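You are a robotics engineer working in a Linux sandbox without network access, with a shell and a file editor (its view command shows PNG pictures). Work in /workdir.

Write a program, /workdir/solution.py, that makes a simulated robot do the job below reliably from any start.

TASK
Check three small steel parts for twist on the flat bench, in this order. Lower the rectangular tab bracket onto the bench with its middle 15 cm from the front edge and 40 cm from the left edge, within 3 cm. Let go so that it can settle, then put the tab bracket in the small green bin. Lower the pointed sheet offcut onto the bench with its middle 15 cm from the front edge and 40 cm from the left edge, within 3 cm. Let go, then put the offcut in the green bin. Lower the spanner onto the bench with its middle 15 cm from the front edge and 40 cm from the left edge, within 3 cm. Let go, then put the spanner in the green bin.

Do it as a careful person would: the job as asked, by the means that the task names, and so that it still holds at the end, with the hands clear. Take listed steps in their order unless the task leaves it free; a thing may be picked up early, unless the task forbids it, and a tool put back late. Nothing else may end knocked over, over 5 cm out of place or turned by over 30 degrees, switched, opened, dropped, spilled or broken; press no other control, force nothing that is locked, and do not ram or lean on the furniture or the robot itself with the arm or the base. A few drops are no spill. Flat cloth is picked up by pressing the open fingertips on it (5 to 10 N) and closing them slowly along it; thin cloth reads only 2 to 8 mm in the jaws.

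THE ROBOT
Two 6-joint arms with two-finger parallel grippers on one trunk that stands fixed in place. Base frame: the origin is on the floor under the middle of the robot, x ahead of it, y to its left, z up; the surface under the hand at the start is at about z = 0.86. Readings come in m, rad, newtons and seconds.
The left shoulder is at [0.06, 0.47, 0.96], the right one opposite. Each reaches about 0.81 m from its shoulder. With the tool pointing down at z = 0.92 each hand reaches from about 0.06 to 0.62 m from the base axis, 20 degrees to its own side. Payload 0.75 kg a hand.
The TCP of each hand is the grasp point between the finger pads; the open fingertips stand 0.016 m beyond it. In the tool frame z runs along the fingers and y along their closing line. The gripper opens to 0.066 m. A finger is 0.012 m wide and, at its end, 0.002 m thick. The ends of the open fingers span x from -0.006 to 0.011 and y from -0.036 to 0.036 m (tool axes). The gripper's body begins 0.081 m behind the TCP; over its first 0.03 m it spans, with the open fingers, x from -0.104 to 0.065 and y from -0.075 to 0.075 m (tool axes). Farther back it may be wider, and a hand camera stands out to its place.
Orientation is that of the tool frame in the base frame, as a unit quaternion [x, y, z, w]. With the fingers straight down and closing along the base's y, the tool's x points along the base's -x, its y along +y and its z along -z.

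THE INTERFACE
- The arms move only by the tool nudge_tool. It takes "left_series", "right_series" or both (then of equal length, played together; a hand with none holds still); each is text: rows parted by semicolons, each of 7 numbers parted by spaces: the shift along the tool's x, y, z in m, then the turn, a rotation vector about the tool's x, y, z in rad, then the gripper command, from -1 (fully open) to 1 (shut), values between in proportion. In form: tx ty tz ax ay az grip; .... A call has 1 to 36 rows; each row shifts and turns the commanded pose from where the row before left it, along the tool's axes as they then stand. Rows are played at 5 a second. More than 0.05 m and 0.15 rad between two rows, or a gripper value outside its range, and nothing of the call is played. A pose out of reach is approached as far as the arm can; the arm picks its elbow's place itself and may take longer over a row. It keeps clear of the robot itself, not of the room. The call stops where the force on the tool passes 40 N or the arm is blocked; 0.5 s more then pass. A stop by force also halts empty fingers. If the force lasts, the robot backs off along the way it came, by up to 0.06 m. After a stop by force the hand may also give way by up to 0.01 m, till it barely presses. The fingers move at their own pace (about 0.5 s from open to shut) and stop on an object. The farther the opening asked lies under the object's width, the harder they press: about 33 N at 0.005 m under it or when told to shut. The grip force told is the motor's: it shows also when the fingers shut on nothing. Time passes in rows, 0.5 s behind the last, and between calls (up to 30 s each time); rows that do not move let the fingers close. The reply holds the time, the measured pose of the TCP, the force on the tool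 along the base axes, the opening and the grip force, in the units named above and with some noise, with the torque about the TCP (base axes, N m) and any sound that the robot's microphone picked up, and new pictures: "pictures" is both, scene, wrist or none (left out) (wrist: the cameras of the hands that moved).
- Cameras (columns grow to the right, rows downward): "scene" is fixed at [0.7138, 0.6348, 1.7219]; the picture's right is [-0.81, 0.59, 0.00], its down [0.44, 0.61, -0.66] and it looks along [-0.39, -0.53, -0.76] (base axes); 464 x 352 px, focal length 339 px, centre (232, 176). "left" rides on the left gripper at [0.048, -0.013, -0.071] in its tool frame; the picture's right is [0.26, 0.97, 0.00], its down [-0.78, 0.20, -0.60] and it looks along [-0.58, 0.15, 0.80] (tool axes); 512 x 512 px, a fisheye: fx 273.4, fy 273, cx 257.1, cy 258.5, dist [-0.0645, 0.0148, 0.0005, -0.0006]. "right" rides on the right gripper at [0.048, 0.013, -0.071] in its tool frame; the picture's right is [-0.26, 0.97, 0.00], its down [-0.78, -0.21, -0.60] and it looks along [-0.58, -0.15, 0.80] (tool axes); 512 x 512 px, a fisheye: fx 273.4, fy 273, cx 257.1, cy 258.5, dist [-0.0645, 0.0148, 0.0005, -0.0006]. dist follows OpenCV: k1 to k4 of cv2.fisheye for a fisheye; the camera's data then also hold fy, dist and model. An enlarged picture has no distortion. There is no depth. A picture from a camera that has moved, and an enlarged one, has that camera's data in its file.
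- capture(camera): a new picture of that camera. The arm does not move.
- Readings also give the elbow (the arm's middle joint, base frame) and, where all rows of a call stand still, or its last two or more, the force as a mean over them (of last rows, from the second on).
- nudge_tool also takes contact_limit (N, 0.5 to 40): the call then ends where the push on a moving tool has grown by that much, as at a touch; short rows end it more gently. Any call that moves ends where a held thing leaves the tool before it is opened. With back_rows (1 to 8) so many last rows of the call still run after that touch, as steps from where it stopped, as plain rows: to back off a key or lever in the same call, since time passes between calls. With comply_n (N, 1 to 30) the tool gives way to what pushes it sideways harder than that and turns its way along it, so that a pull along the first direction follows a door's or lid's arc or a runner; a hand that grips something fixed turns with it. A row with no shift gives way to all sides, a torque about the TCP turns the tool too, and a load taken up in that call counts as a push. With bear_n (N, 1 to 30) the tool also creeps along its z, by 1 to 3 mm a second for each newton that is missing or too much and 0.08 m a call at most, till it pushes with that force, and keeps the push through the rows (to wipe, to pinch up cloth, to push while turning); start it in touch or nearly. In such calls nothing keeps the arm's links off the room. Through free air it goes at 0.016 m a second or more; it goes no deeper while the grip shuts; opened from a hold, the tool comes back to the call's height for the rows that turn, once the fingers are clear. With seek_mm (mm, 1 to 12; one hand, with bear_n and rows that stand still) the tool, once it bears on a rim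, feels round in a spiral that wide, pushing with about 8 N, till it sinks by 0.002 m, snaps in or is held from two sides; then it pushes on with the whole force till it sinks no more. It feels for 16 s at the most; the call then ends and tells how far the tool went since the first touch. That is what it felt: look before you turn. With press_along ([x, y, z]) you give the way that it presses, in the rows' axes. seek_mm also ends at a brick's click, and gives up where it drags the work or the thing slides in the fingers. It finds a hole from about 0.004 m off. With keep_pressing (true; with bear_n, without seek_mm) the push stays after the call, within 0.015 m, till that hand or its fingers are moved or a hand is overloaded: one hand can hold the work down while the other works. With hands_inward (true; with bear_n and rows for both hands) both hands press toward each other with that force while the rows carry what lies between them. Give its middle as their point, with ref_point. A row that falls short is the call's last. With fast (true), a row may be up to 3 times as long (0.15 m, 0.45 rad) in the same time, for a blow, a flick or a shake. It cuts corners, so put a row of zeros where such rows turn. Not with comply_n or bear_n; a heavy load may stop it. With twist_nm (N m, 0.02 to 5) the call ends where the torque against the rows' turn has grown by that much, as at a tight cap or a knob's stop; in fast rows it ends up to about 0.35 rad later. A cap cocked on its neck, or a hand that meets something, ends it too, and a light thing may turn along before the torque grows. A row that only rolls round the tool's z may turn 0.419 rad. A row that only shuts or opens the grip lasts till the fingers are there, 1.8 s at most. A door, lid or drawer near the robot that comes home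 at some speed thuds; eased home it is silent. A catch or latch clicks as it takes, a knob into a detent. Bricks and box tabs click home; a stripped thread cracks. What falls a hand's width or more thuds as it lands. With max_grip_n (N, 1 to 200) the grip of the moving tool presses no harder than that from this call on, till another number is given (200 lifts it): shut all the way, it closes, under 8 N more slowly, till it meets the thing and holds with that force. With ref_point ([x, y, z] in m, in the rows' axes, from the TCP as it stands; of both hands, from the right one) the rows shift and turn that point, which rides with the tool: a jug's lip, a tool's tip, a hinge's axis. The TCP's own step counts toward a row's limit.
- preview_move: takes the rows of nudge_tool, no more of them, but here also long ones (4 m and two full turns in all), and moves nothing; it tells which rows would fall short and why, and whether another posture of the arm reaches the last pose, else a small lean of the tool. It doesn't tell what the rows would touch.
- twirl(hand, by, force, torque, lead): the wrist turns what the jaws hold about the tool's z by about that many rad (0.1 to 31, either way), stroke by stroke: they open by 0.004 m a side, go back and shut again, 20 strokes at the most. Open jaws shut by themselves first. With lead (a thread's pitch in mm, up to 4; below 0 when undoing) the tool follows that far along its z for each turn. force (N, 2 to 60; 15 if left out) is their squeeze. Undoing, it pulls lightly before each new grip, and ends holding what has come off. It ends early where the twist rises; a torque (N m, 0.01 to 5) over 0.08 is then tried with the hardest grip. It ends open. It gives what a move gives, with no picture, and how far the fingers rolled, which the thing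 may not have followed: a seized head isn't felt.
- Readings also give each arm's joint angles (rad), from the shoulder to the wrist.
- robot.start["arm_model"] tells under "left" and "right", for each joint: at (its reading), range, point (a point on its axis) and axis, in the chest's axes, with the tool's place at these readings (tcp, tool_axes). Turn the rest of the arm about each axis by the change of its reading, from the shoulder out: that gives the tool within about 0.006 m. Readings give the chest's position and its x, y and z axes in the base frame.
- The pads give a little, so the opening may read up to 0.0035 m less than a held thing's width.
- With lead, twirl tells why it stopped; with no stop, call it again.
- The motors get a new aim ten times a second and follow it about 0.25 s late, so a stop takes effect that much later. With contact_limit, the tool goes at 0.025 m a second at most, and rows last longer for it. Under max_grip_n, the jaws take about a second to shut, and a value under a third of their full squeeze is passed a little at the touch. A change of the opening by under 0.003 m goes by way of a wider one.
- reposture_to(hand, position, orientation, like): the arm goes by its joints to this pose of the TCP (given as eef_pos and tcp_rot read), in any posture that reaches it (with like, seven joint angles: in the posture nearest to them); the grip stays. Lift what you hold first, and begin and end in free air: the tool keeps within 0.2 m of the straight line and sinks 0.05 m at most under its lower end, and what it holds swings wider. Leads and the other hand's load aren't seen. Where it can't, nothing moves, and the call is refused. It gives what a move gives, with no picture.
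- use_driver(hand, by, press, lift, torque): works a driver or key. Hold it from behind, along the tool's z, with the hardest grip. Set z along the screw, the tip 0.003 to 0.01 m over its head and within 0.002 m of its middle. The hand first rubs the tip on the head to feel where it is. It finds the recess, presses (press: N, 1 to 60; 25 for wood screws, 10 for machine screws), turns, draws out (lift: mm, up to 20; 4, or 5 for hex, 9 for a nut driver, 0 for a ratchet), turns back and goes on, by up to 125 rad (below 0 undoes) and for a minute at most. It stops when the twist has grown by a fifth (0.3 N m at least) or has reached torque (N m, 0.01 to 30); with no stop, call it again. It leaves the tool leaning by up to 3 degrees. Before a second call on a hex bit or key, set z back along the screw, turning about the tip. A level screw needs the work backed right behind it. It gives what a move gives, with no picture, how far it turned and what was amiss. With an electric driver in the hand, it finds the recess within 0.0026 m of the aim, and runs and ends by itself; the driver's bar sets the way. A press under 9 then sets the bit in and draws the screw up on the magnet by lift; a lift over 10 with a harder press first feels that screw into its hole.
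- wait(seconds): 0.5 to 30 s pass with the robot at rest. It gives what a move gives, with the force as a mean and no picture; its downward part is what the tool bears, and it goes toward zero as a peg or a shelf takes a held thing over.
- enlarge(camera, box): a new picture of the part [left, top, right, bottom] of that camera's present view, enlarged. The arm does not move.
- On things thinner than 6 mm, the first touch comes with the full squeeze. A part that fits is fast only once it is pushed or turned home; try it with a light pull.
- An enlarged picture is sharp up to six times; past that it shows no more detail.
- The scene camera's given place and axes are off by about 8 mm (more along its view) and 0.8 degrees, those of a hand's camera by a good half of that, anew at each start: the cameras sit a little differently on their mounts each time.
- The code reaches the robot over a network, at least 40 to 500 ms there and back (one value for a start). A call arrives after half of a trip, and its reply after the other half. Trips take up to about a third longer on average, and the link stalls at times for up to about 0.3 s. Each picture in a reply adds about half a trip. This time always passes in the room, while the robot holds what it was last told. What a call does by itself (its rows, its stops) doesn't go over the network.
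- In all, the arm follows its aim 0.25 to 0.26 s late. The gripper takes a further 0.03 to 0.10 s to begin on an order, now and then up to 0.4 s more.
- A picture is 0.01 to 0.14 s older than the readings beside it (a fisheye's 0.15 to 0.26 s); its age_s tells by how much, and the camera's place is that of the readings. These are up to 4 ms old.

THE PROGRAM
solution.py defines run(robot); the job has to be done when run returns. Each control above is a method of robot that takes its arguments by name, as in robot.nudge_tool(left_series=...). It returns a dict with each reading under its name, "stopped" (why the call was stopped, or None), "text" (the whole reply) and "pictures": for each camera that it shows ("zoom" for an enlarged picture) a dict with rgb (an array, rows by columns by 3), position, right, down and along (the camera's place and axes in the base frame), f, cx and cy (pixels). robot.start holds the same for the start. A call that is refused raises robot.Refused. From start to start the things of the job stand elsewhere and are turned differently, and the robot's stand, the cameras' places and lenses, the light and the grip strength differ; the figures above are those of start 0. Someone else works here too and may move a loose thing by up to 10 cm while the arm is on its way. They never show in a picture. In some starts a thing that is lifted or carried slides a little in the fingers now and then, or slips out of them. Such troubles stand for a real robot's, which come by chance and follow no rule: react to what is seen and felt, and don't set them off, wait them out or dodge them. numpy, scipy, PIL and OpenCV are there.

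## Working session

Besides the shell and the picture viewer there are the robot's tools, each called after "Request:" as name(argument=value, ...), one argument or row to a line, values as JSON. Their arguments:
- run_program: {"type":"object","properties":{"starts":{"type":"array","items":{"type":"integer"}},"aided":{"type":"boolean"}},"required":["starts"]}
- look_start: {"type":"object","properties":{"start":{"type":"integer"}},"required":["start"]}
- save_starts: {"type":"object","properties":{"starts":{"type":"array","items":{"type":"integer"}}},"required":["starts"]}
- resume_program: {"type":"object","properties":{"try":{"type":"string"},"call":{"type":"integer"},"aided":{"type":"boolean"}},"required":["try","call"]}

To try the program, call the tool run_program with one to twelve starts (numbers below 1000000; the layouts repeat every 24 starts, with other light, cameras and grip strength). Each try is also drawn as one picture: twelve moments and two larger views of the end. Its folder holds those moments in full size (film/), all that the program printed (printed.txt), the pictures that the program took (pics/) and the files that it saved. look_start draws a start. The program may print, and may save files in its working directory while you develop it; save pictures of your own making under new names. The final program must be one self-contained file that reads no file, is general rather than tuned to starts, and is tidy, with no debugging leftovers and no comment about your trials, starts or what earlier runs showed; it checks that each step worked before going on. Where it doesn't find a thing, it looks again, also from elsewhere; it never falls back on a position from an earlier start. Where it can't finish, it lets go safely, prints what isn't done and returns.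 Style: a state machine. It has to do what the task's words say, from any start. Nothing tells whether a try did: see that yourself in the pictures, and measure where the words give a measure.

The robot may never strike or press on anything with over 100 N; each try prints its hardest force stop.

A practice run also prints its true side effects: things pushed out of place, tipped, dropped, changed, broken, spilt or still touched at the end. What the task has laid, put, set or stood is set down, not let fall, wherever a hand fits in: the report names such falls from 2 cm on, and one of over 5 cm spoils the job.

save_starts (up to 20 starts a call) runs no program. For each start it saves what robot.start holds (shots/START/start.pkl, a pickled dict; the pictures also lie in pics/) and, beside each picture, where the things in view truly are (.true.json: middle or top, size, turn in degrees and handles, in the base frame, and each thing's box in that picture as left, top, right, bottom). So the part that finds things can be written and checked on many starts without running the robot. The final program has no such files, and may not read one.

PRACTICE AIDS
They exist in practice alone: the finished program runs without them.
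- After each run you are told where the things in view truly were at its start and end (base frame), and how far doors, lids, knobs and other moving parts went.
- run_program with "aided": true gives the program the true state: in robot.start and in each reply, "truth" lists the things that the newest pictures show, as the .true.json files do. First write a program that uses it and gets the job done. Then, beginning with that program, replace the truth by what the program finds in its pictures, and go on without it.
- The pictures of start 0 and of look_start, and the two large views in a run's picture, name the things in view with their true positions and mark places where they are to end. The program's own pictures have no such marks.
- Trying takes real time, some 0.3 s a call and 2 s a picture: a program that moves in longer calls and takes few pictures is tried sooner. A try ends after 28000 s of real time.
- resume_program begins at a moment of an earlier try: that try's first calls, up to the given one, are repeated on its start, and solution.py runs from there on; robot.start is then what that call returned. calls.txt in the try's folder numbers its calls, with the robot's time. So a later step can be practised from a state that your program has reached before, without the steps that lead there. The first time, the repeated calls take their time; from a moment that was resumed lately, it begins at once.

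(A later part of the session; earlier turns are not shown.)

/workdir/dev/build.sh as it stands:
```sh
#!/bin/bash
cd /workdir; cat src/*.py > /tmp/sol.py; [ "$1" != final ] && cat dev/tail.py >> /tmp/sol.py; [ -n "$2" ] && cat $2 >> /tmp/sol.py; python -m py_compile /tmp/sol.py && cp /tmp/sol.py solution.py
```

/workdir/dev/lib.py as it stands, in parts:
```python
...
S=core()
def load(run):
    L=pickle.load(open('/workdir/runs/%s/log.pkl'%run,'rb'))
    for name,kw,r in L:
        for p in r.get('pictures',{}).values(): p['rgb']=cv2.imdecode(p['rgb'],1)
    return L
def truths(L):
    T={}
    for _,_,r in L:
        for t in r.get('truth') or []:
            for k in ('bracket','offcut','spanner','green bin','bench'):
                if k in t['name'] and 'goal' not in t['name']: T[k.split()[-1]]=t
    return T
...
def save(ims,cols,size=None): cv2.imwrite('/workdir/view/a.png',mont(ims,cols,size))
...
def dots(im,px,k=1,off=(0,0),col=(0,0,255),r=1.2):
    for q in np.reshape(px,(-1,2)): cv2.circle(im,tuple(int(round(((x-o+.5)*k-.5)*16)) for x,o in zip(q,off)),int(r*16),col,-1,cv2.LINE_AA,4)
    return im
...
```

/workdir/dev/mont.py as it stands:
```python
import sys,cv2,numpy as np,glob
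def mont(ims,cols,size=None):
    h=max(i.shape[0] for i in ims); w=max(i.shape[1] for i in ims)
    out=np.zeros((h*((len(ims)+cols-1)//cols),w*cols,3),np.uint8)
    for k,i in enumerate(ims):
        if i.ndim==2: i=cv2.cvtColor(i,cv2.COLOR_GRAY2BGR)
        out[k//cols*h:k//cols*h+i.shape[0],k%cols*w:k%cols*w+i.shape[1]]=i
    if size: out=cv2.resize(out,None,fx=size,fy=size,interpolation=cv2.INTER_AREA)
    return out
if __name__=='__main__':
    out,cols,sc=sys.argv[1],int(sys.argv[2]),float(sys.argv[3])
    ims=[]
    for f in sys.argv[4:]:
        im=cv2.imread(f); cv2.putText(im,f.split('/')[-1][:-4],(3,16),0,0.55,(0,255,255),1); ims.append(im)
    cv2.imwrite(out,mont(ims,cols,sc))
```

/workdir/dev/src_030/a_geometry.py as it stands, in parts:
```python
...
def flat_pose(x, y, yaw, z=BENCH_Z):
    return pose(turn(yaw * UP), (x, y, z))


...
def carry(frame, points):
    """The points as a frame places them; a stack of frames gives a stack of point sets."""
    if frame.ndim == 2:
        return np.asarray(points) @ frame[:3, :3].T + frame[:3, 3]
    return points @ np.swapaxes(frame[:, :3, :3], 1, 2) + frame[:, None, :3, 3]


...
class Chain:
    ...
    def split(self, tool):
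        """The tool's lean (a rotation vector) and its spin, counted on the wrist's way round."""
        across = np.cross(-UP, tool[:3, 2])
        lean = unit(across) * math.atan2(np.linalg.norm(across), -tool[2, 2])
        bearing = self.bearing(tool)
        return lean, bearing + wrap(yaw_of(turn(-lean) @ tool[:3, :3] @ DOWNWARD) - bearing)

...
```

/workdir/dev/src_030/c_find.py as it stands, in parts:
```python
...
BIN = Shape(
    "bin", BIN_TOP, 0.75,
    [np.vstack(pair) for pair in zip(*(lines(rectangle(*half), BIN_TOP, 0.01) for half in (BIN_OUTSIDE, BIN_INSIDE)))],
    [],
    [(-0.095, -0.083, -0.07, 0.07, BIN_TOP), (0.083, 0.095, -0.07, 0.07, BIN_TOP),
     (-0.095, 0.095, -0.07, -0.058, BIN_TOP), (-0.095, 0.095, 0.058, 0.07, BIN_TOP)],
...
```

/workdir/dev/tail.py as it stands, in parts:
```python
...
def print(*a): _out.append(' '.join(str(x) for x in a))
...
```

View /workdir/runs/030_start209/film.png

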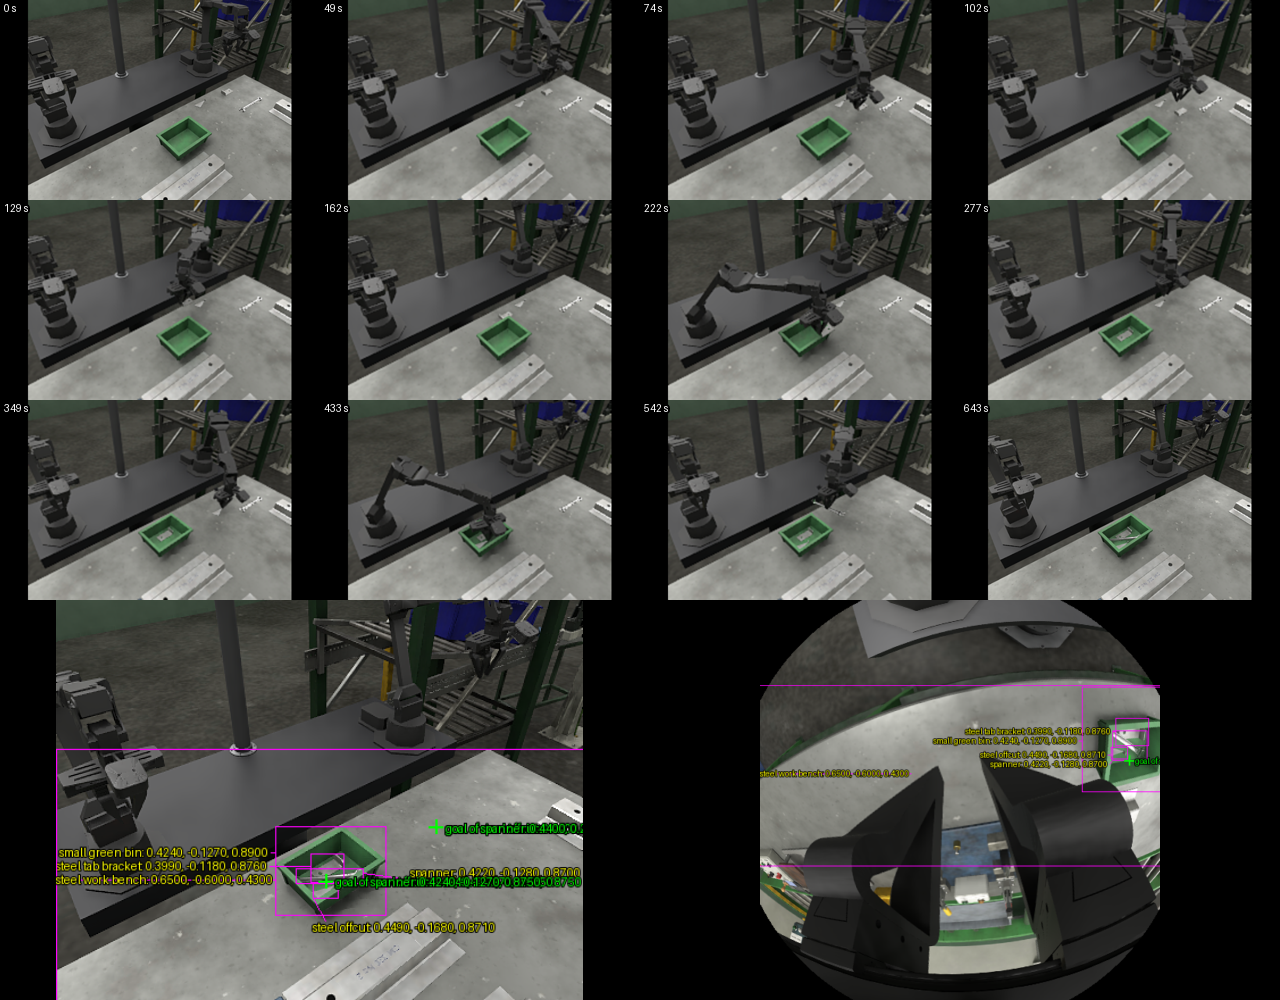

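View /workdir/runs/030_start211/film.png

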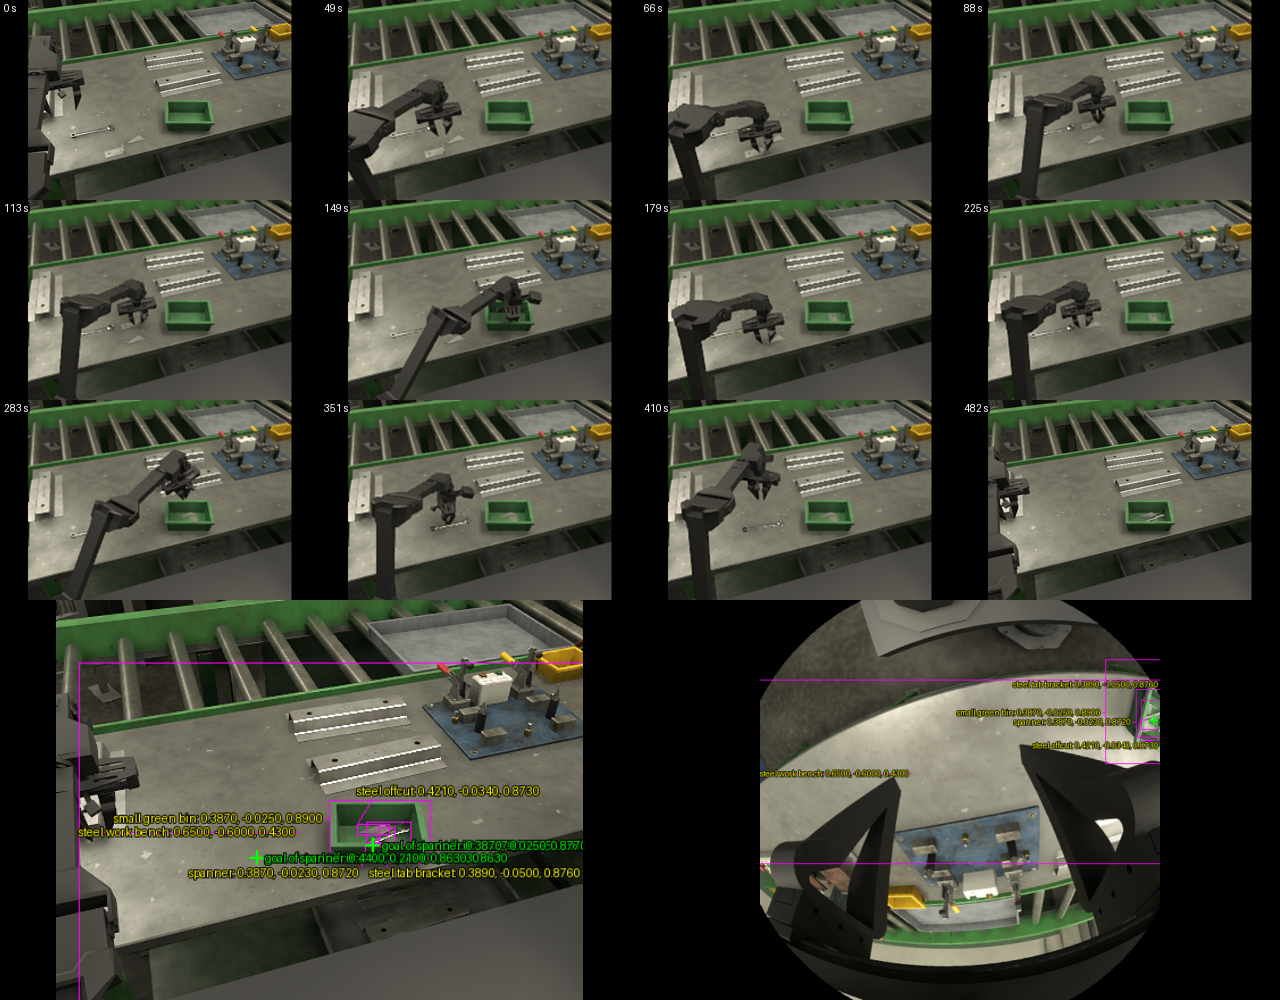

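```bash
cd /workdir; ls runs/030_start209 runs/030_start209/film; ls runs/030_start209/pics | wc -l; ls runs/030_start209/pics | head -8; head -c 700 runs/030_start209/calls.txt; echo; cat dev/calls.py
```

```text
runs/030_start209:
calls.txt
film
film.png
pics
printed.txt
solution.py

runs/030_start209/film:
00_0s.png
01_49s.png
02_74s.png
03_102s.png
04_129s.png
05_162s.png
06_222s.png
07_277s.png
08_349s.png
09_433s.png
10_542s.png
11_643s.png
216
000_left.json
000_left.png
000_right.json
000_right.png
000_scene.json
000_scene.png
001_left.json
001_left.png
1 2.4 s nudge_tool
2 5.7 s nudge_tool
3 8.9 s nudge_tool
4 12.5 s nudge_tool
5 15.9 s nudge_tool
6 19.2 s nudge_tool
7 21.9 s nudge_tool
8 49.1 s nudge_tool
9 52.0 s nudge_tool
10 53.4 s nudge_tool
11 54.5 s nudge_tool
12 55.6 s nudge_tool
13 57.1 s nudge_tool
14 59.2 s nudge_tool
15 61.1 s nudge_tool
16 63.0 s nudge_tool
17 64.9 s nudge_tool
18 66.4 s nudge_tool
19 68.3 s nudge_tool
20 70.4 s nudge_tool
21 73.9 s nudge_tool
22 76.3 s nudge_tool
23 77.4 s nudge_tool
24 78.5 s nudge_tool
25 80.3 s nudge_tool
26 82.2 s nudge_tool
27 84.0 s nudge_tool
28 85.9 s nudge_tool
29 87.4 s nudge_tool
30 89.3 s nudge_tool
31 92.0 s nudge_tool
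32 93.9 s nudge_tool
33 96.7 s wait
34 101.8 s nudge_tool
35 
from lib import *
L=pickle.load(open('/workdir/runs/%s/log.pkl'%sys.argv[1],'rb')); side=sys.argv[4] if len(sys.argv)>4 else 'left'
for k in range(int(sys.argv[2]),min(len(L),int(sys.argv[3])+1)):
    n,kw,r=L[k]; rows=np.array([[float(x) for x in w.split()] for w in kw.get(side+'_series','0 0 0 0 0 0 0').split(';')])
    print(k,'t%.0f'%r['time'],len(rows),'sum',(rows[:,:3].sum(0)*1e3).round(0),'g%.2f'%rows[-1,6],np.array(r[side+'_eef_pos']),'F',np.round(r[side+'_contact_force']),'w',r[side+'_gripper_width'],r[side+'_grip_force'],'P' if r['pictures'] else '',(r['stopped'] or '')[:70])
```

```bash
cd /workdir; awk '$2>190 && $2<262{printf "%s:%s ",$1,$2}' runs/030_start209/calls.txt; echo; cat runs/030_start209/pics/001_left.json | head -c 700; echo; ls runs/030_start209/pics | grep right.png | tr '\n' ' '
```

```text
71:198.1 72:200.7 73:202.2 74:203.2 75:204.7 76:206.8 77:208.7 78:210.6 79:212.0 80:214.0 81:216.9 82:218.9 83:222.5 84:232.1 85:235.9 86:237.7 87:238.8 88:239.9 89:241.2 90:242.4 91:243.7 92:244.8 93:246.0 94:247.9 95:249.8 96:251.6 97:253.4 98:254.9 99:256.8 100:259.5 101:261.3 
{"position": [0.3296, 0.4856, 1.1323], "right": [-0.257, 0.9664, -0.005], "down": [0.7741, 0.209, 0.5975], "along": [0.5784, 0.1497, -0.8019], "f": 273.4, "cx": 257.1, "cy": 258.5, "fy": 273.0, "dist": [-0.0645, 0.0148, 0.0005, -0.0006], "model": "fisheye", "age_s": 0.202}
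000_right.png 085_right.png 086_right.png 087_right.png 089_right.png 090_right.png 091_right.png 093_right.png 095_right.png 098_right.png 103_right.png 105_right.png 106_right.png 107_right.png 110_right.png 125_right.png 127_right.png 128_right.png 129_right.png 198_right.png 199_right.png 203_right.png 207_right.png 210_right.png 211_right.png 212_right.png 228_right.png 230_right.png 231_right.png 297_right.png 299_right.png 301_right.png 305_right.png 309_right.png 311_right.png 313_right.png 314_right.png 327_right.png 329_right.png 330_right.png 
```

```bash
cd /workdir/dev; python - <<'EOF'
from lib import *
import json
d='/workdir/runs/030_start209/pics/'; ims=[]
def proj(j,P):
    R=np.array([j['right'],j['down'],j['along']]); l=(P-j['position'])@R.T
    r=np.hypot(l[:,0],l[:,1]); a=np.arctan2(r,l[:,2]); s=a*np.polyval([*j['dist'][::-1],1],a*a)/r
    return l[:,:2]*s[:,None]*(j['f'],j['fy'])+(j['cx'],j['cy'])
for k in (93,95,98,103,105,106,107,110,125):
    j=json.load(open(d+'%03d_right.json'%k)); im=cv2.imread(d+'%03d_right.png'%k)
    for c,col in (((0.485,-0.074,-88),(0,0,255)),((0.424,-0.127,-87),(255,128,0))):
        dots(im,proj(j,S.carry(S.flat_pose(c[0],c[1],np.radians(c[2])),S.BIN.points)),col=col)
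    cv2.putText(im,'%d cam %s'%(k,np.round(j['position'],2)),(10,25),0,.7,(0,255,255),2); ims.append(cv2.resize(im,(400,400),interpolation=cv2.INTER_AREA))
save(ims,3)
EOF
```

```text
(no output)
```

View /workdir/view/a.png

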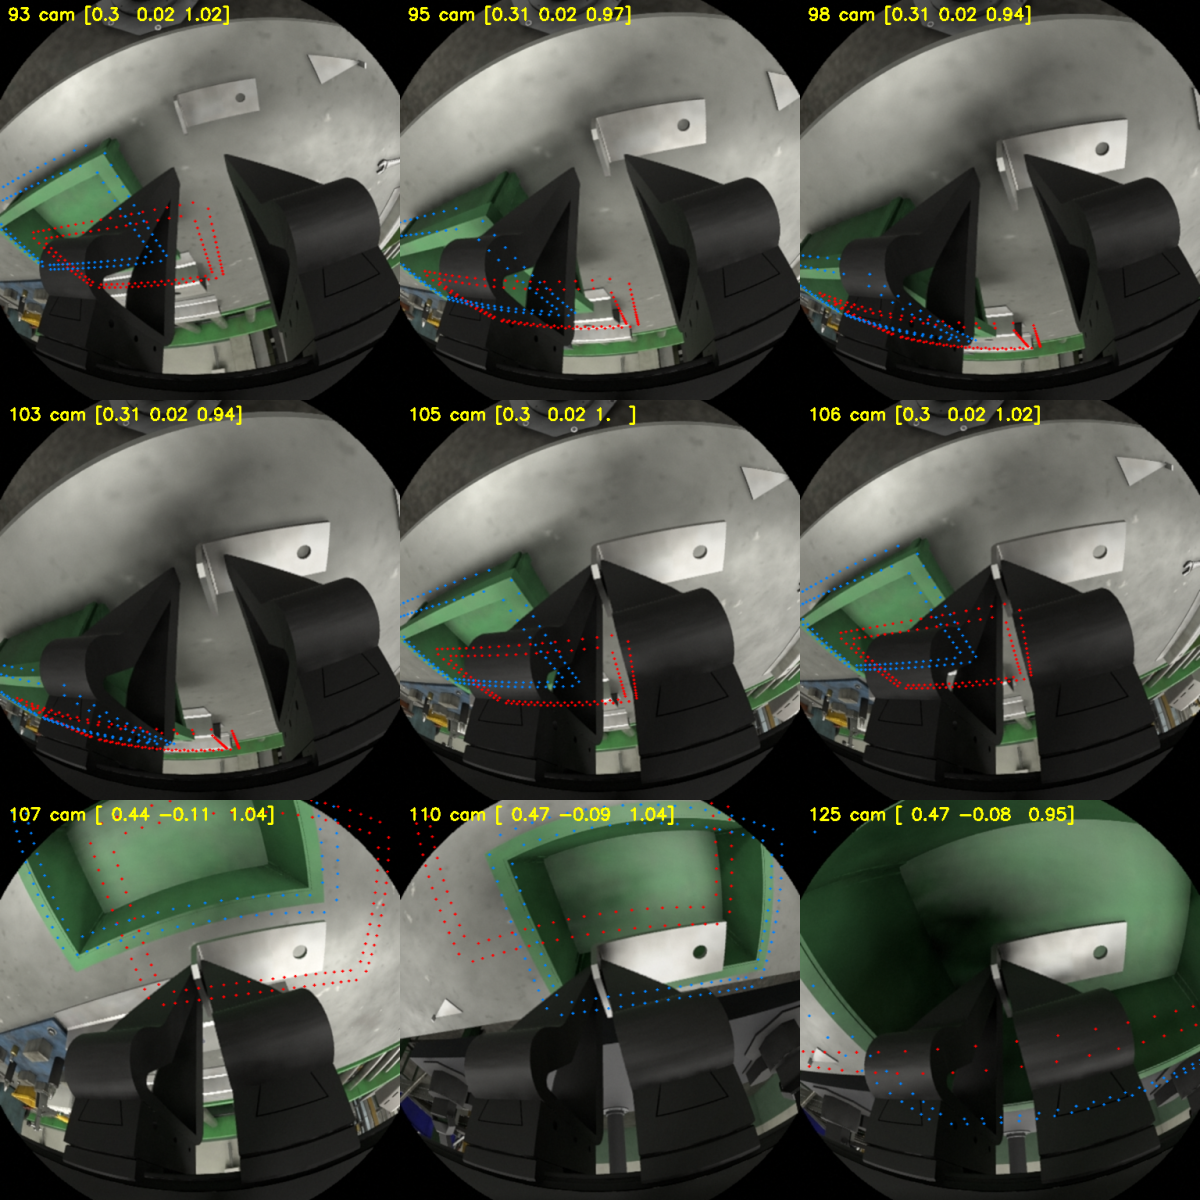

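```bash
cd /workdir/dev; python - <<'EOF'
from lib import *
import json
d='/workdir/runs/030_start209/pics/'; ims=[]
def proj(j,P):
    R=np.array([j['right'],j['down'],j['along']]); l=(P-j['position'])@R.T
    r=np.hypot(l[:,0],l[:,1]); a=np.arctan2(r,l[:,2]); s=a*np.polyval([*j['dist'][::-1],1],a*a)/r
    return l[:,:2]*s[:,None]*(j['f'],j['fy'])+(j['cx'],j['cy'])
for k in (86,87,89,90,91,93):
    j=json.load(open(d+'%03d_right.json'%k)); im=cv2.imread(d+'%03d_right.png'%k)
    for c,col in (((0.485,-0.074,-88),(0,0,255)),((0.424,-0.127,-87),(255,128,0))):
        dots(im,proj(j,S.carry(S.flat_pose(c[0],c[1],np.radians(c[2])),S.BIN.points)),col=col)
    cv2.putText(im,'%d cam %s'%(k,np.round(j['position'],2)),(10,25),0,.7,(0,255,255),2); ims.append(cv2.resize(im,(400,400),interpolation=cv2.INTER_AREA))
save(ims,3)
EOF
```

```text
(no output)
```

View /workdir/view/a.png

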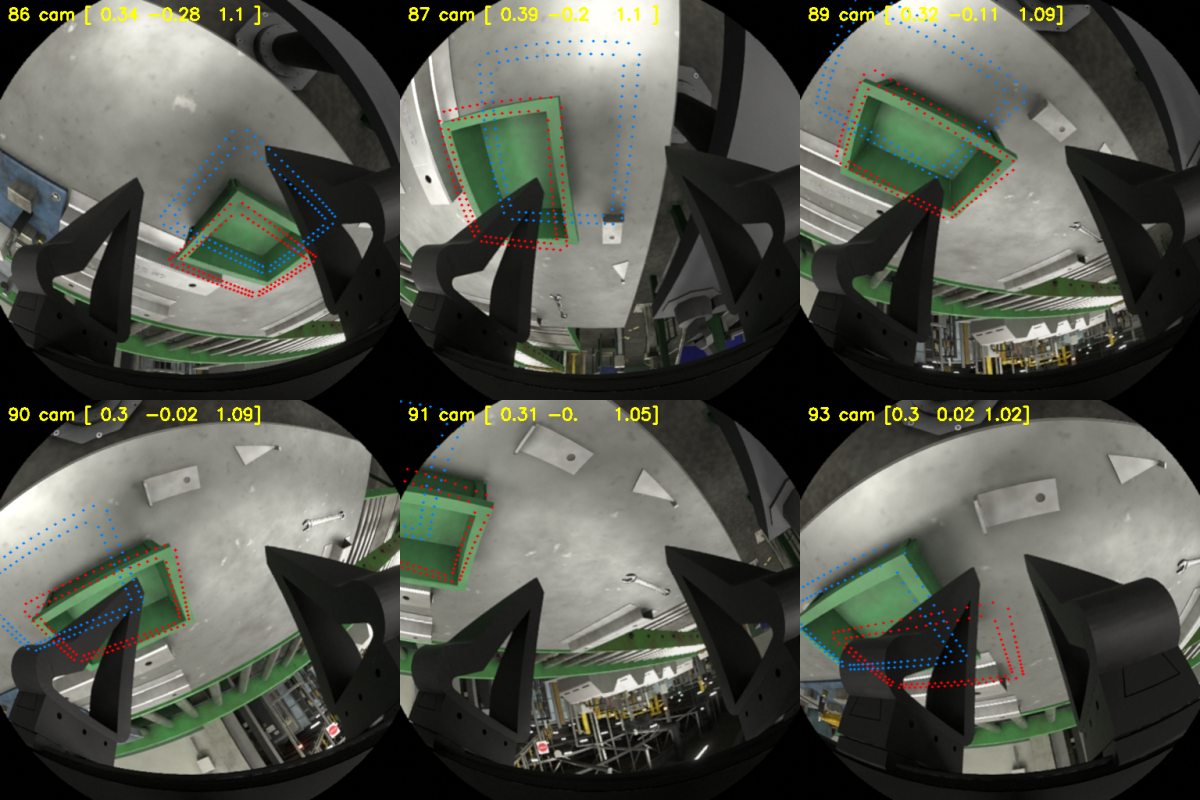

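```bash
cd /workdir/dev; md5sum ../solution.py final_030.py; python - <<'EOF'
from lib import *
import re
rows=[]
for run in sorted(glob.glob('/workdir/runs/02[6789]_*')):
    if not os.path.exists(run+'/log.pkl'): continue
    L=pickle.load(open(run+'/log.pkl','rb')); tr=open(run+'/trace.txt').read()
    said=re.findall(r'the (\w+) has settled (\d+) mm',tr); waits=[k for k,(n,_,_) in enumerate(L) if n=='wait'][:len(said)]
    for (name,mm),k in zip(said,waits):
        T=truths(L[:k+1]); goal=np.array(T['bench']['centre'][:2])+(-0.21,0.81)
        rows.append((int(mm),1e3*np.linalg.norm(np.array(T[name]['centre'][:2])-goal)))
rows=np.array(rows); print(len(rows),'told max',rows[:,0].max(),'true median/95/max',np.percentile(rows[:,1],[50,95,100]).round(1))
EOF
```

```text
4c9c13236ddeecdc6ce30996d5194805  ../solution.py
4c9c13236ddeecdc6ce30996d5194805  final_030.py
120 told max 10.0 true median/95/max [4.2 8.1 9.2]
```

Request:
run_program(
  starts=[212,213,214,215,216,217,218,219,220,221,222,223],
)

```text
start 212: the program ran to its end; ended at 388 s after 181 calls; force stops 0; side effects: none; picture: runs/031_start212/film.png
truly, at the start (base frame, m): steel tab bracket middle [0.434, 0.293, 0.871], turned -90.0 degrees; steel work bench middle [0.65, -0.6, 0.43], turned -90.0 degrees; small green bin middle [0.419, -0.064, 0.89], turned 84.0 degrees; steel offcut middle [0.467, 0.122, 0.866], turned -90.0 degrees; spanner middle [0.377, 0.523, 0.864], turned -90.0 degrees
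truly, at the end (base frame, m): steel tab bracket middle [0.432, -0.044, 0.876], turned -6.0 degrees; steel work bench middle [0.65, -0.6, 0.43], turned -90.0 degrees; small green bin middle [0.418, -0.063, 0.89], turned 85.0 degrees; steel offcut middle [0.424, -0.112, 0.871], turned -140.0 degrees; spanner middle [0.417, -0.062, 0.872], turned -64.0 degrees
truly, parts that move: part sensor plunger slides from 0 (shut) to 6 (open) mm: -0 at the start, -0 to -0 on the way, -0 at the end
the bracket has settled 4 mm from the check spot
the bracket is in the bin
the offcut has settled 6 mm from the check spot
the offcut is in the bin
the spanner has settled 3 mm from the check spot
the spanner is in the bin

start 213: the program ran to its end; ended at 402 s after 185 calls; force stops 0; side effects: none; picture: runs/031_start213/film.png
truly, at the start (base frame, m): steel tab bracket middle [0.383, 0.362, 0.871], turned -90.0 degrees; steel work bench middle [0.6, -0.6, 0.43], turned -90.0 degrees; small green bin middle [0.35, -0.035, 0.89], turned -109.0 degrees; steel offcut middle [0.303, 0.196, 0.866], turned -90.0 degrees; spanner middle [0.337, 0.526, 0.864], turned -90.0 degrees; steel cross member middle [0.646, 0.51, 0.879], turned -2.0 degrees
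truly, at the end (base frame, m): steel tab bracket middle [0.351, -0.056, 0.876], turned 161.0 degrees; steel work bench middle [0.6, -0.6, 0.43], turned -90.0 degrees; small green bin middle [0.349, -0.035, 0.89], turned -108.0 degrees; steel offcut middle [0.381, -0.044, 0.873], turned -108.0 degrees; spanner middle [0.35, -0.037, 0.872], turned 102.0 degrees; steel cross member middle [0.646, 0.51, 0.879], turned -2.0 degrees
truly, parts that move: part sensor plunger slides from 0 (shut) to 6 (open) mm: -0 at the start, -0 to -0 on the way, -0 at the end
the bracket has settled 4 mm from the check spot
the bracket is in the bin
the offcut has settled 0 mm from the check spot
the offcut is in the bin
the spanner has settled 1 mm from the check spot
the spanner is in the bin

start 214: the program ran to its end; ended at 401 s after 190 calls; force stops 0; side effects: none; picture: runs/031_start214/film.png
truly, at the start (base frame, m): steel tab bracket middle [0.316, 0.38, 0.871], turned -90.0 degrees; steel work bench middle [0.65, -0.6, 0.43], turned -90.0 degrees; small green bin middle [0.38, -0.073, 0.89], turned -8.0 degrees; steel offcut middle [0.35, 0.116, 0.866], turned -90.0 degrees; spanner middle [0.387, 0.473, 0.864], turned -90.0 degrees; steel cross member middle [0.693, 0.51, 0.879], turned -2.0 degrees
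truly, at the end (base frame, m): steel tab bracket middle [0.365, -0.102, 0.876], turned 171.0 degrees; steel work bench middle [0.65, -0.6, 0.43], turned -90.0 degrees; small green bin middle [0.379, -0.072, 0.89], turned -8.0 degrees; steel offcut middle [0.38, -0.055, 0.871], turned -8.0 degrees; spanner middle [0.379, -0.07, 0.87], turned -39.0 degrees
truly, parts that move: part sensor plunger slides from 0 (shut) to 6 (open) mm: -0 at the start, -0 to -0 on the way, -0 at the end
the bracket has settled 6 mm from the check spot
the bracket is in the bin
the offcut has settled 2 mm from the check spot
the offcut is in the bin
the spanner has settled 2 mm from the check spot
the spanner is in the bin

start 215: the program ran to its end; ended at 728 s after 311 calls; force stops 0; side effects: none; picture: runs/031_start215/film.png
truly, at the start (base frame, m): steel tab bracket middle [0.258, 0.394, 0.871], turned -90.0 degrees; steel work bench middle [0.6, -0.6, 0.43], turned -90.0 degrees; small green bin middle [0.404, -0.134, 0.89], turned 110.0 degrees; steel offcut middle [0.276, 0.22, 0.866], turned -90.0 degrees; spanner middle [0.51, 0.428, 0.864], turned -90.0 degrees
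truly, at the end (base frame, m): steel tab bracket middle [0.38, -0.129, 0.876], turned 110.0 degrees; steel work bench middle [0.6, -0.6, 0.43], turned -90.0 degrees; small green bin middle [0.404, -0.135, 0.89], turned 110.0 degrees; steel offcut middle [0.442, -0.168, 0.871], turned -86.0 degrees; spanner middle [0.403, -0.136, 0.87], turned 79.0 degrees
truly, parts that move: part sensor plunger slides from 0 (shut) to 6 (open) mm: -0 at the start, -0 to -0 on the way, -0 at the end; red jig clamp arm turns from -3 (shut) to 91 (open) degrees: 88 at the start, 88 to 88 on the way, 88 at the end
the bracket has settled 4 mm from the check spot
the bracket is in the bin
the offcut has settled 5 mm from the check spot
the offcut is in the bin
a move was cut short: stopped in row 15 (left hand): the held thing left the tool; the commanded pose is now the measured one
the spanner slipped out of the fingers
the spanner has settled 1 mm from the check spot
the spanner is in the bin

start 216: the program ran to its end; ended at 618 s after 289 calls; force stops 0; side effects: none; picture: runs/031_start216/film.png
truly, at the start (base frame, m): steel tab bracket middle [0.365, 0.232, 0.871], turned -90.0 degrees; steel work bench middle [0.65, -0.6, 0.43], turned -90.0 degrees; small green bin middle [0.449, -0.111, 0.89], turned -169.0 degrees; steel offcut middle [0.352, 0.123, 0.866], turned -90.0 degrees; spanner middle [0.396, 0.441, 0.864], turned -90.0 degrees
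truly, at the end (base frame, m): steel tab bracket middle [0.458, -0.085, 0.876], turned 10.0 degrees; steel work bench middle [0.65, -0.6, 0.43], turned -90.0 degrees; small green bin middle [0.446, -0.111, 0.89], turned -169.0 degrees; steel offcut middle [0.417, -0.151, 0.871], turned -169.0 degrees; spanner middle [0.445, -0.11, 0.87], turned -20.0 degrees
truly, parts that move: part sensor plunger slides from 0 (shut) to 6 (open) mm: -0 at the start, -0 to -0 on the way, -0 at the end
the bracket has settled 1 mm from the check spot
the bracket is in the bin
the offcut has settled 4 mm from the check spot
the offcut is in the bin
the spanner has settled 3 mm from the check spot
the spanner is in the bin

start 217: the program ran to its end; ended at 420 s after 178 calls; force stops 0; side effects: none; picture: runs/031_start217/film.png
truly, at the start (base frame, m): steel tab bracket middle [0.337, 0.334, 0.871], turned -90.0 degrees; steel work bench middle [0.65, -0.6, 0.43], turned -90.0 degrees; small green bin middle [0.417, -0.07, 0.89], turned -86.0 degrees; steel offcut middle [0.348, 0.11, 0.866], turned -90.0 degrees; spanner middle [0.303, 0.484, 0.864], turned -90.0 degrees; steel cross member middle [0.698, 0.51, 0.879], turned -2.0 degrees
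truly, at the end (base frame, m): steel tab bracket middle [0.423, -0.086, 0.876], turned -176.0 degrees; steel work bench middle [0.65, -0.6, 0.43], turned -90.0 degrees; small green bin middle [0.413, -0.066, 0.89], turned -85.0 degrees; steel offcut middle [0.429, -0.063, 0.873], turned -86.0 degrees; spanner middle [0.415, -0.068, 0.872], turned 126.0 degrees
truly, parts that move: part sensor plunger slides from 0 (shut) to 6 (open) mm: -0 at the start, -0 to -0 on the way, -0 at the end
the bracket has settled 2 mm from the check spot
the bracket is in the bin
the offcut has settled 3 mm from the check spot
the offcut is in the bin
the spanner has settled 4 mm from the check spot
the spanner is in the bin

start 218: the program ran to its end; ended at 358 s after 186 calls; force stops 0; side effects: none; picture: runs/031_start218/film.png
truly, at the start (base frame, m): steel tab bracket middle [0.401, 0.362, 0.871], turned -90.0 degrees; steel work bench middle [0.65, -0.55, 0.43], turned -90.0 degrees; small green bin middle [0.422, -0.044, 0.89], turned 100.0 degrees; steel offcut middle [0.371, 0.151, 0.866], turned -90.0 degrees; spanner middle [0.508, 0.511, 0.864], turned -90.0 degrees
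truly, at the end (base frame, m): steel tab bracket middle [0.433, -0.083, 0.876], turned 175.0 degrees; steel work bench middle [0.65, -0.55, 0.43], turned -90.0 degrees; small green bin middle [0.421, -0.046, 0.89], turned 100.0 degrees; steel offcut middle [0.431, -0.045, 0.873], turned -96.0 degrees; spanner middle [0.42, -0.045, 0.873], turned -49.0 degrees
truly, parts that move: part sensor plunger slides from 0 (shut) to 6 (open) mm: -0 at the start, -0 to -0 on the way, -0 at the end
the bracket has settled 7 mm from the check spot
the bracket is in the bin
the offcut has settled 2 mm from the check spot
the offcut is in the bin
the spanner has settled 1 mm from the check spot
the spanner is in the bin

start 219: the program ran to its end; ended at 386 s after 187 calls; force stops 0; side effects: none; picture: runs/031_start219/film.png
truly, at the start (base frame, m): steel tab bracket middle [0.413, 0.293, 0.871], turned -90.0 degrees; steel work bench middle [0.7, -0.6, 0.43], turned -90.0 degrees; small green bin middle [0.433, -0.058, 0.89], turned -25.0 degrees; steel offcut middle [0.403, 0.123, 0.866], turned -90.0 degrees; spanner middle [0.481, 0.442, 0.864], turned -90.0 degrees
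truly, at the end (base frame, m): steel tab bracket middle [0.424, -0.048, 0.876], turned -115.0 degrees; steel work bench middle [0.7, -0.6, 0.43], turned -90.0 degrees; small green bin middle [0.433, -0.058, 0.89], turned -25.0 degrees; steel offcut middle [0.432, -0.059, 0.873], turned -24.0 degrees; spanner middle [0.433, -0.057, 0.872], turned -55.0 degrees
the bracket has settled 7 mm from the check spot
the bracket is in the bin
the offcut has settled 3 mm from the check spot
the offcut is in the bin
the spanner has settled 1 mm from the check spot
the spanner is in the bin

start 220: the program ran to its end; ended at 529 s after 244 calls; force stops 0; side effects: none; picture: runs/031_start220/film.png
truly, at the start (base frame, m): steel tab bracket middle [0.343, 0.25, 0.871], turned -90.0 degrees; steel work bench middle [0.65, -0.6, 0.43], turned -90.0 degrees; small green bin middle [0.391, -0.095, 0.89], turned 71.0 degrees; steel offcut middle [0.355, 0.148, 0.866], turned -90.0 degrees; spanner middle [0.467, 0.387, 0.864], turned -90.0 degrees
truly, at the end (base frame, m): steel tab bracket middle [0.405, -0.085, 0.876], turned 154.0 degrees; steel work bench middle [0.65, -0.6, 0.43], turned -90.0 degrees; small green bin middle [0.392, -0.098, 0.89], turned 71.0 degrees; steel offcut middle [0.378, -0.147, 0.871], turned -168.0 degrees; spanner middle [0.393, -0.097, 0.87], turned -140.0 degrees
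truly, parts that move: part sensor plunger slides from 0 (shut) to 6 (open) mm: -0 at the start, -0 to -0 on the way, -0 at the end
the bracket has settled 2 mm from the check spot
the bracket is in the bin
the offcut has settled 4 mm from the check spot
the offcut is in the bin
the spanner has settled 1 mm from the check spot
the spanner slipped out of the fingers
the spanner is in the bin

start 221: the program ran to its end; ended at 434 s after 216 calls; force stops 0; side effects: none; picture: runs/031_start221/film.png
truly, at the start (base frame, m): steel tab bracket middle [0.324, 0.366, 0.871], turned -90.0 degrees; steel work bench middle [0.65, -0.55, 0.43], turned -90.0 degrees; small green bin middle [0.395, -0.003, 0.89], turned 87.0 degrees; steel offcut middle [0.414, 0.175, 0.866], turned -90.0 degrees; spanner middle [0.335, 0.516, 0.864], turned -90.0 degrees; steel cross member middle [0.712, 0.56, 0.879], turned -2.0 degrees
truly, at the end (base frame, m): steel tab bracket middle [0.403, -0.023, 0.876], turned 177.0 degrees; steel work bench middle [0.65, -0.55, 0.43], turned -90.0 degrees; small green bin middle [0.396, -0.003, 0.89], turned 87.0 degrees; steel offcut middle [0.431, -0.003, 0.873], turned -92.0 degrees; spanner middle [0.398, -0.005, 0.873], turned 118.0 degrees
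truly, parts that move: part sensor plunger slides from 0 (shut) to 6 (open) mm: -0 at the start, -0 to -0 on the way, -0 at the end
the bracket has settled 7 mm from the check spot
the bracket is in the bin
the offcut has settled 5 mm from the check spot
the offcut is in the bin
a move was cut short: stopped in row 10 (left hand): the held thing left the tool; the commanded pose is now the measured one
the spanner slipped out of the fingers
a move was cut short: stopped in row 9 (left hand): the held thing left the tool; the commanded pose is now the measured one
the spanner slipped out of the fingers
the spanner has settled 3 mm from the check spot
the spanner is in the bin

start 222: the program ran to its end; ended at 327 s after 181 calls; force stops 0; side effects: none; picture: runs/031_start222/film.png
truly, at the start (base frame, m): steel tab bracket middle [0.279, 0.402, 0.871], turned -90.0 degrees; steel work bench middle [0.6, -0.55, 0.43], turned -90.0 degrees; small green bin middle [0.364, 0.009, 0.89], turned -67.0 degrees; steel offcut middle [0.274, 0.256, 0.866], turned -90.0 degrees; spanner middle [0.391, 0.407, 0.864], turned -90.0 degrees
truly, at the end (base frame, m): steel tab bracket middle [0.386, 0.055, 0.876], turned -63.0 degrees; steel work bench middle [0.6, -0.55, 0.43], turned -90.0 degrees; small green bin middle [0.368, 0.015, 0.89], turned -67.0 degrees; steel offcut middle [0.367, -0.027, 0.871], turned -67.0 degrees; spanner middle [0.367, 0.013, 0.871], turned 83.0 degrees
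truly, parts that move: part sensor plunger slides from 0 (shut) to 6 (open) mm: -0 at the start, -0 to -0 on the way, -0 at the end
the bracket has settled 8 mm from the check spot
the bracket is in the bin
the offcut has settled 4 mm from the check spot
the offcut is in the bin
the spanner has settled 1 mm from the check spot
the spanner is in the bin

start 223: the program ran to its end; ended at 539 s after 218 calls; force stops 0; side effects: none; picture: runs/031_start223/film.png
truly, at the start (base frame, m): steel tab bracket middle [0.46, 0.327, 0.871], turned -90.0 degrees; steel work bench middle [0.65, -0.6, 0.43], turned -90.0 degrees; small green bin middle [0.396, -0.085, 0.89], turned 91.0 degrees; steel offcut middle [0.422, 0.068, 0.866], turned -90.0 degrees; spanner middle [0.442, 0.495, 0.864], turned -90.0 degrees; steel cross member middle [0.71, 0.51, 0.879], turned -2.0 degrees
truly, at the end (base frame, m): steel tab bracket middle [0.403, -0.105, 0.876], turned -177.0 degrees; steel work bench middle [0.65, -0.6, 0.43], turned -90.0 degrees; small green bin middle [0.393, -0.084, 0.89], turned 93.0 degrees; steel offcut middle [0.41, -0.081, 0.873], turned -89.0 degrees; spanner middle [0.394, -0.086, 0.873], turned 123.0 degrees; part sensor plunger middle [0.628, -0.55, 0.905], slid to -0.0 (shut 0.0, open 0.006)
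truly, parts that move: part sensor plunger slides from 0 (shut) to 6 (open) mm: -0 at the start, -0 to -0 on the way, -0 at the end
the bracket has settled 5 mm from the check spot
the bracket is in the bin
the offcut has settled 3 mm from the check spot
the offcut could not be taken where it is due
the spanner has settled 2 mm from the check spot
the spanner is in the bin
not done: the offcut is not in the bin
```

View /workdir/runs/031_start223/film.png

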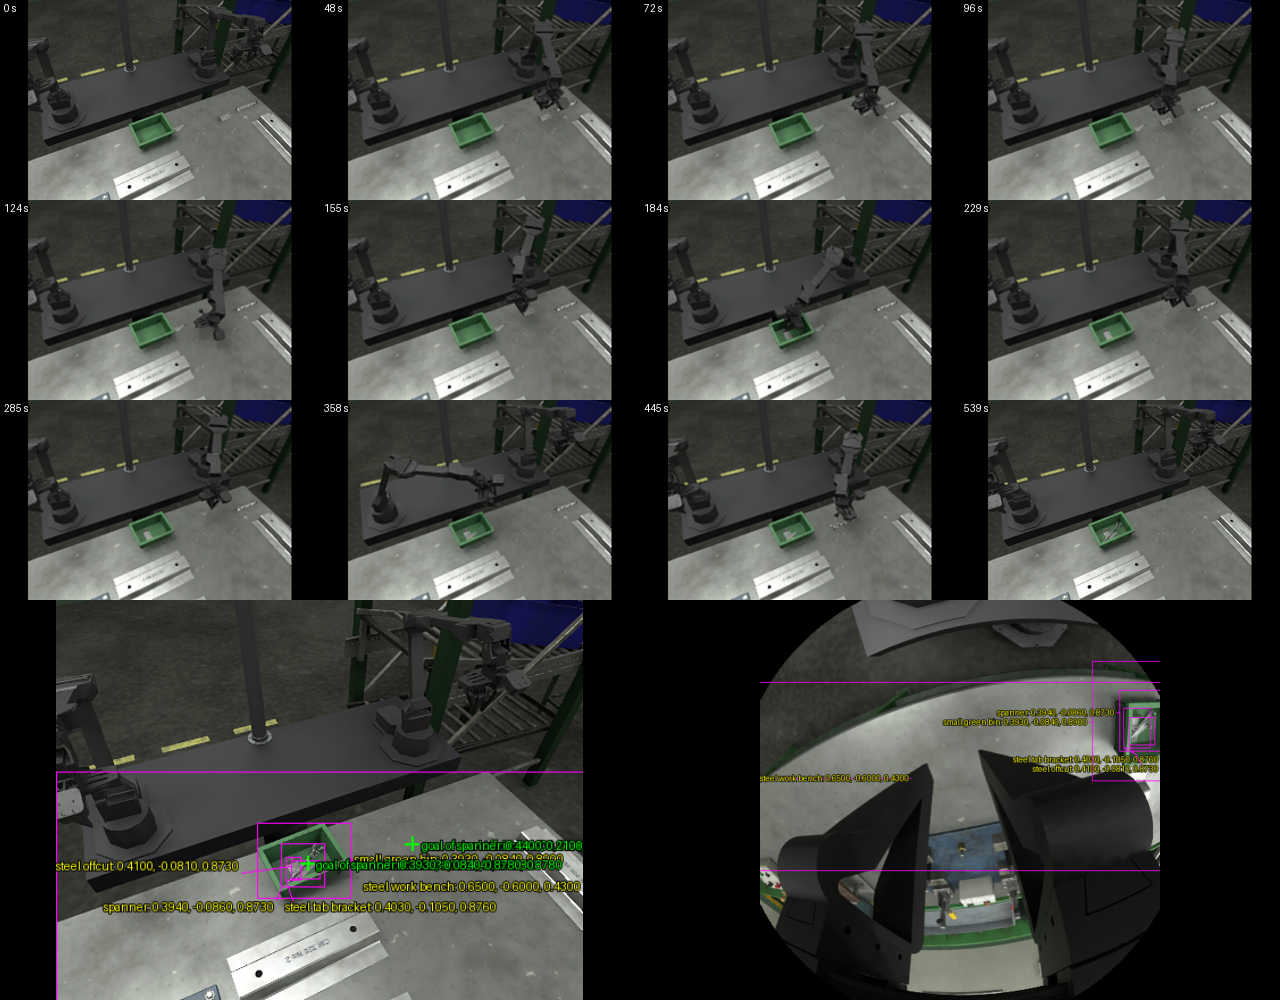

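```bash
cd /workdir; awk '{printf "%s:%s%s ",$1,$2,($4=="wait"?"W":"")}' runs/031_start223/calls.txt; echo; ls runs/031_start223/pics | grep png | sed 's/.png//' | tr '\n' ' '
```

```text
1:2.0 2:5.4 3:8.9 4:12.5 5:16.1 6:19.7 7:22.5 8:47.9 9:50.8 10:52.4 11:53.5 12:54.7 13:56.3 14:58.5 15:60.5 16:62.4 17:64.4 18:66.0 19:68.0 20:70.1 21:71.9 22:74.8 23:77.6 24:79.0 25:80.1 26:81.2 27:83.2 28:85.1 29:87.0 30:89.0 31:90.5 32:93.0 33:96.0 34:97.8 35:100.8W 36:103.8 37:106.6 38:108.2 39:109.4 40:110.6 41:112.1 42:114.3 43:116.3 44:118.3 45:120.2 46:122.2 47:123.8 48:126.6 49:128.0 50:131.7 51:134.4 52:136.2 53:137.5 54:138.7 55:140.3 56:142.5 57:144.5 58:146.5 59:148.4 60:150.0 61:152.0 62:155.0 63:157.0 64:163.9 65:166.1 66:168.2 67:170.2 68:171.3 69:173.1 70:174.8 71:176.4 72:177.8 73:179.7 74:181.7 75:183.7 76:185.6 77:187.2 78:189.8 79:192.6 80:194.5 81:199.9 82:202.7 83:204.5 84:205.9 85:207.2 86:208.7 87:211.0 88:212.9 89:214.9 90:216.8 91:218.4 92:220.4 93:223.4 94:225.4 95:228.7 96:230.8 97:232.1 98:233.4 99:234.8 100:236.2 101:237.6 102:238.8 103:239.9 104:241.8 105:243.8 106:245.8 107:247.8 108:249.4 109:252.4 110:255.4 111:257.1 112:260.0W 113:262.3 114:265.0 115:266.7 116:267.9 117:269.1 118:270.7 119:272.9 120:274.9 121:276.9 122:278.8 123:280.4 124:282.5 125:285.4 126:287.2 127:291.9 128:295.6 129:298.1 130:300.7 131:303.3 132:305.7 133:308.1 134:310.3 135:312.5 136:314.4 137:316.4 138:318.3 139:319.9 140:322.7 141:325.5 142:327.5 143:331.9 144:337.2 145:340.0 146:343.6 147:347.2 148:350.8 149:354.4 150:357.8 151:368.0 152:371.7 153:376.5 154:381.1 155:384.1 156:385.7 157:386.8 158:388.0 159:389.5 160:391.7 161:393.7 162:395.6 163:397.6 164:399.1 165:401.1 166:403.3 167:405.1 168:409.8 169:411.4 170:412.6 171:414.5 172:416.5 173:418.4 174:420.4 175:422.4 176:423.9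 177:426.4 178:429.3 179:431.1 180:434.3W 181:442.3 182:445.4 183:447.1 184:448.3 185:449.4 186:451.0 187:453.2 188:455.2 189:457.1 190:459.1 191:460.7 192:462.7 193:465.7 194:467.6 195:476.1 196:478.3 197:481.5 198:484.0 199:486.2 200:488.1 201:490.1 202:491.9 203:493.8 204:495.4 205:497.0 206:499.0 207:500.9 208:502.9 209:504.9 210:506.9 211:508.4 212:510.7 213:513.5 214:515.5 215:518.5 216:523.5 217:531.0 218:538.3 
000_left 000_right 000_scene 001_left 002_left 004_left 005_left 007_left 008_left 010_left 011_left 013_left 018_left 024_left 027_left 028_left 030_left 042_left 044_left 046_left 048_left 050_left 055_left 062_left 066_left 068_left 073_left 079_left 081_left 083_left 084_left 100_left 102_left 103_left 105_left 106_left 111_left 117_left 119_left 120_left 121_left 136_left 138_left 140_left 142_left 143_left 148_left 153_left 155_left 157_left 158_left 172_left 174_left 175_left 176_left 179_right 180_right 181_right 182_right 183_right 184_right 186_right 187_right 189_left 191_left 195_left 200_left 203_left 204_left 205_left 214_left 216_left 217_left 219_left 220_left 225_left 230_left 232_left 233_left 236_left 237_left 252_left 254_left 255_left 256_left 257_left 258_left 
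```

```bash
cd /workdir; dev/build.sh dev; cd dev; python - <<'EOF'
from lib import *
d='/workdir/runs/031_start223/pics/'
save([cv2.resize(cv2.imread(d+n+'.png'),(400,400),interpolation=cv2.INTER_AREA) for n in '172_left 174_left 175_left 176_left 180_right 181_right 182_right 186_right 187_right'.split()],3)
EOF
```

```text
(no output)
```

View /workdir/view/a.png

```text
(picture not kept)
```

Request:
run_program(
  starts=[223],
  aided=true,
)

```text
start 223: the program ran to its end; ended at 451 s after 192 calls; force stops 0; side effects: none; picture: runs/032_start223/film.png
truly, at the start (base frame, m): steel tab bracket middle [0.46, 0.327, 0.871], turned -90.0 degrees; steel work bench middle [0.65, -0.6, 0.43], turned -90.0 degrees; small green bin middle [0.396, -0.085, 0.89], turned 91.0 degrees; steel offcut middle [0.422, 0.068, 0.866], turned -90.0 degrees; spanner middle [0.442, 0.495, 0.864], turned -90.0 degrees; steel cross member middle [0.71, 0.51, 0.879], turned -2.0 degrees
truly, at the end (base frame, m): steel tab bracket middle [0.415, -0.077, 0.876], turned 92.0 degrees; steel work bench middle [0.65, -0.6, 0.43], turned -90.0 degrees; small green bin middle [0.395, -0.085, 0.89], turned 92.0 degrees; steel offcut middle [0.404, -0.091, 0.873], turned -22.0 degrees; spanner middle [0.394, -0.084, 0.873], turned -58.0 degrees
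truly, parts that move: part sensor plunger slides from 0 (shut) to 6 (open) mm: -0 at the start, -0 to -0 on the way, -0 at the end
 {'grasp': 6, 'look_around': 2}
```

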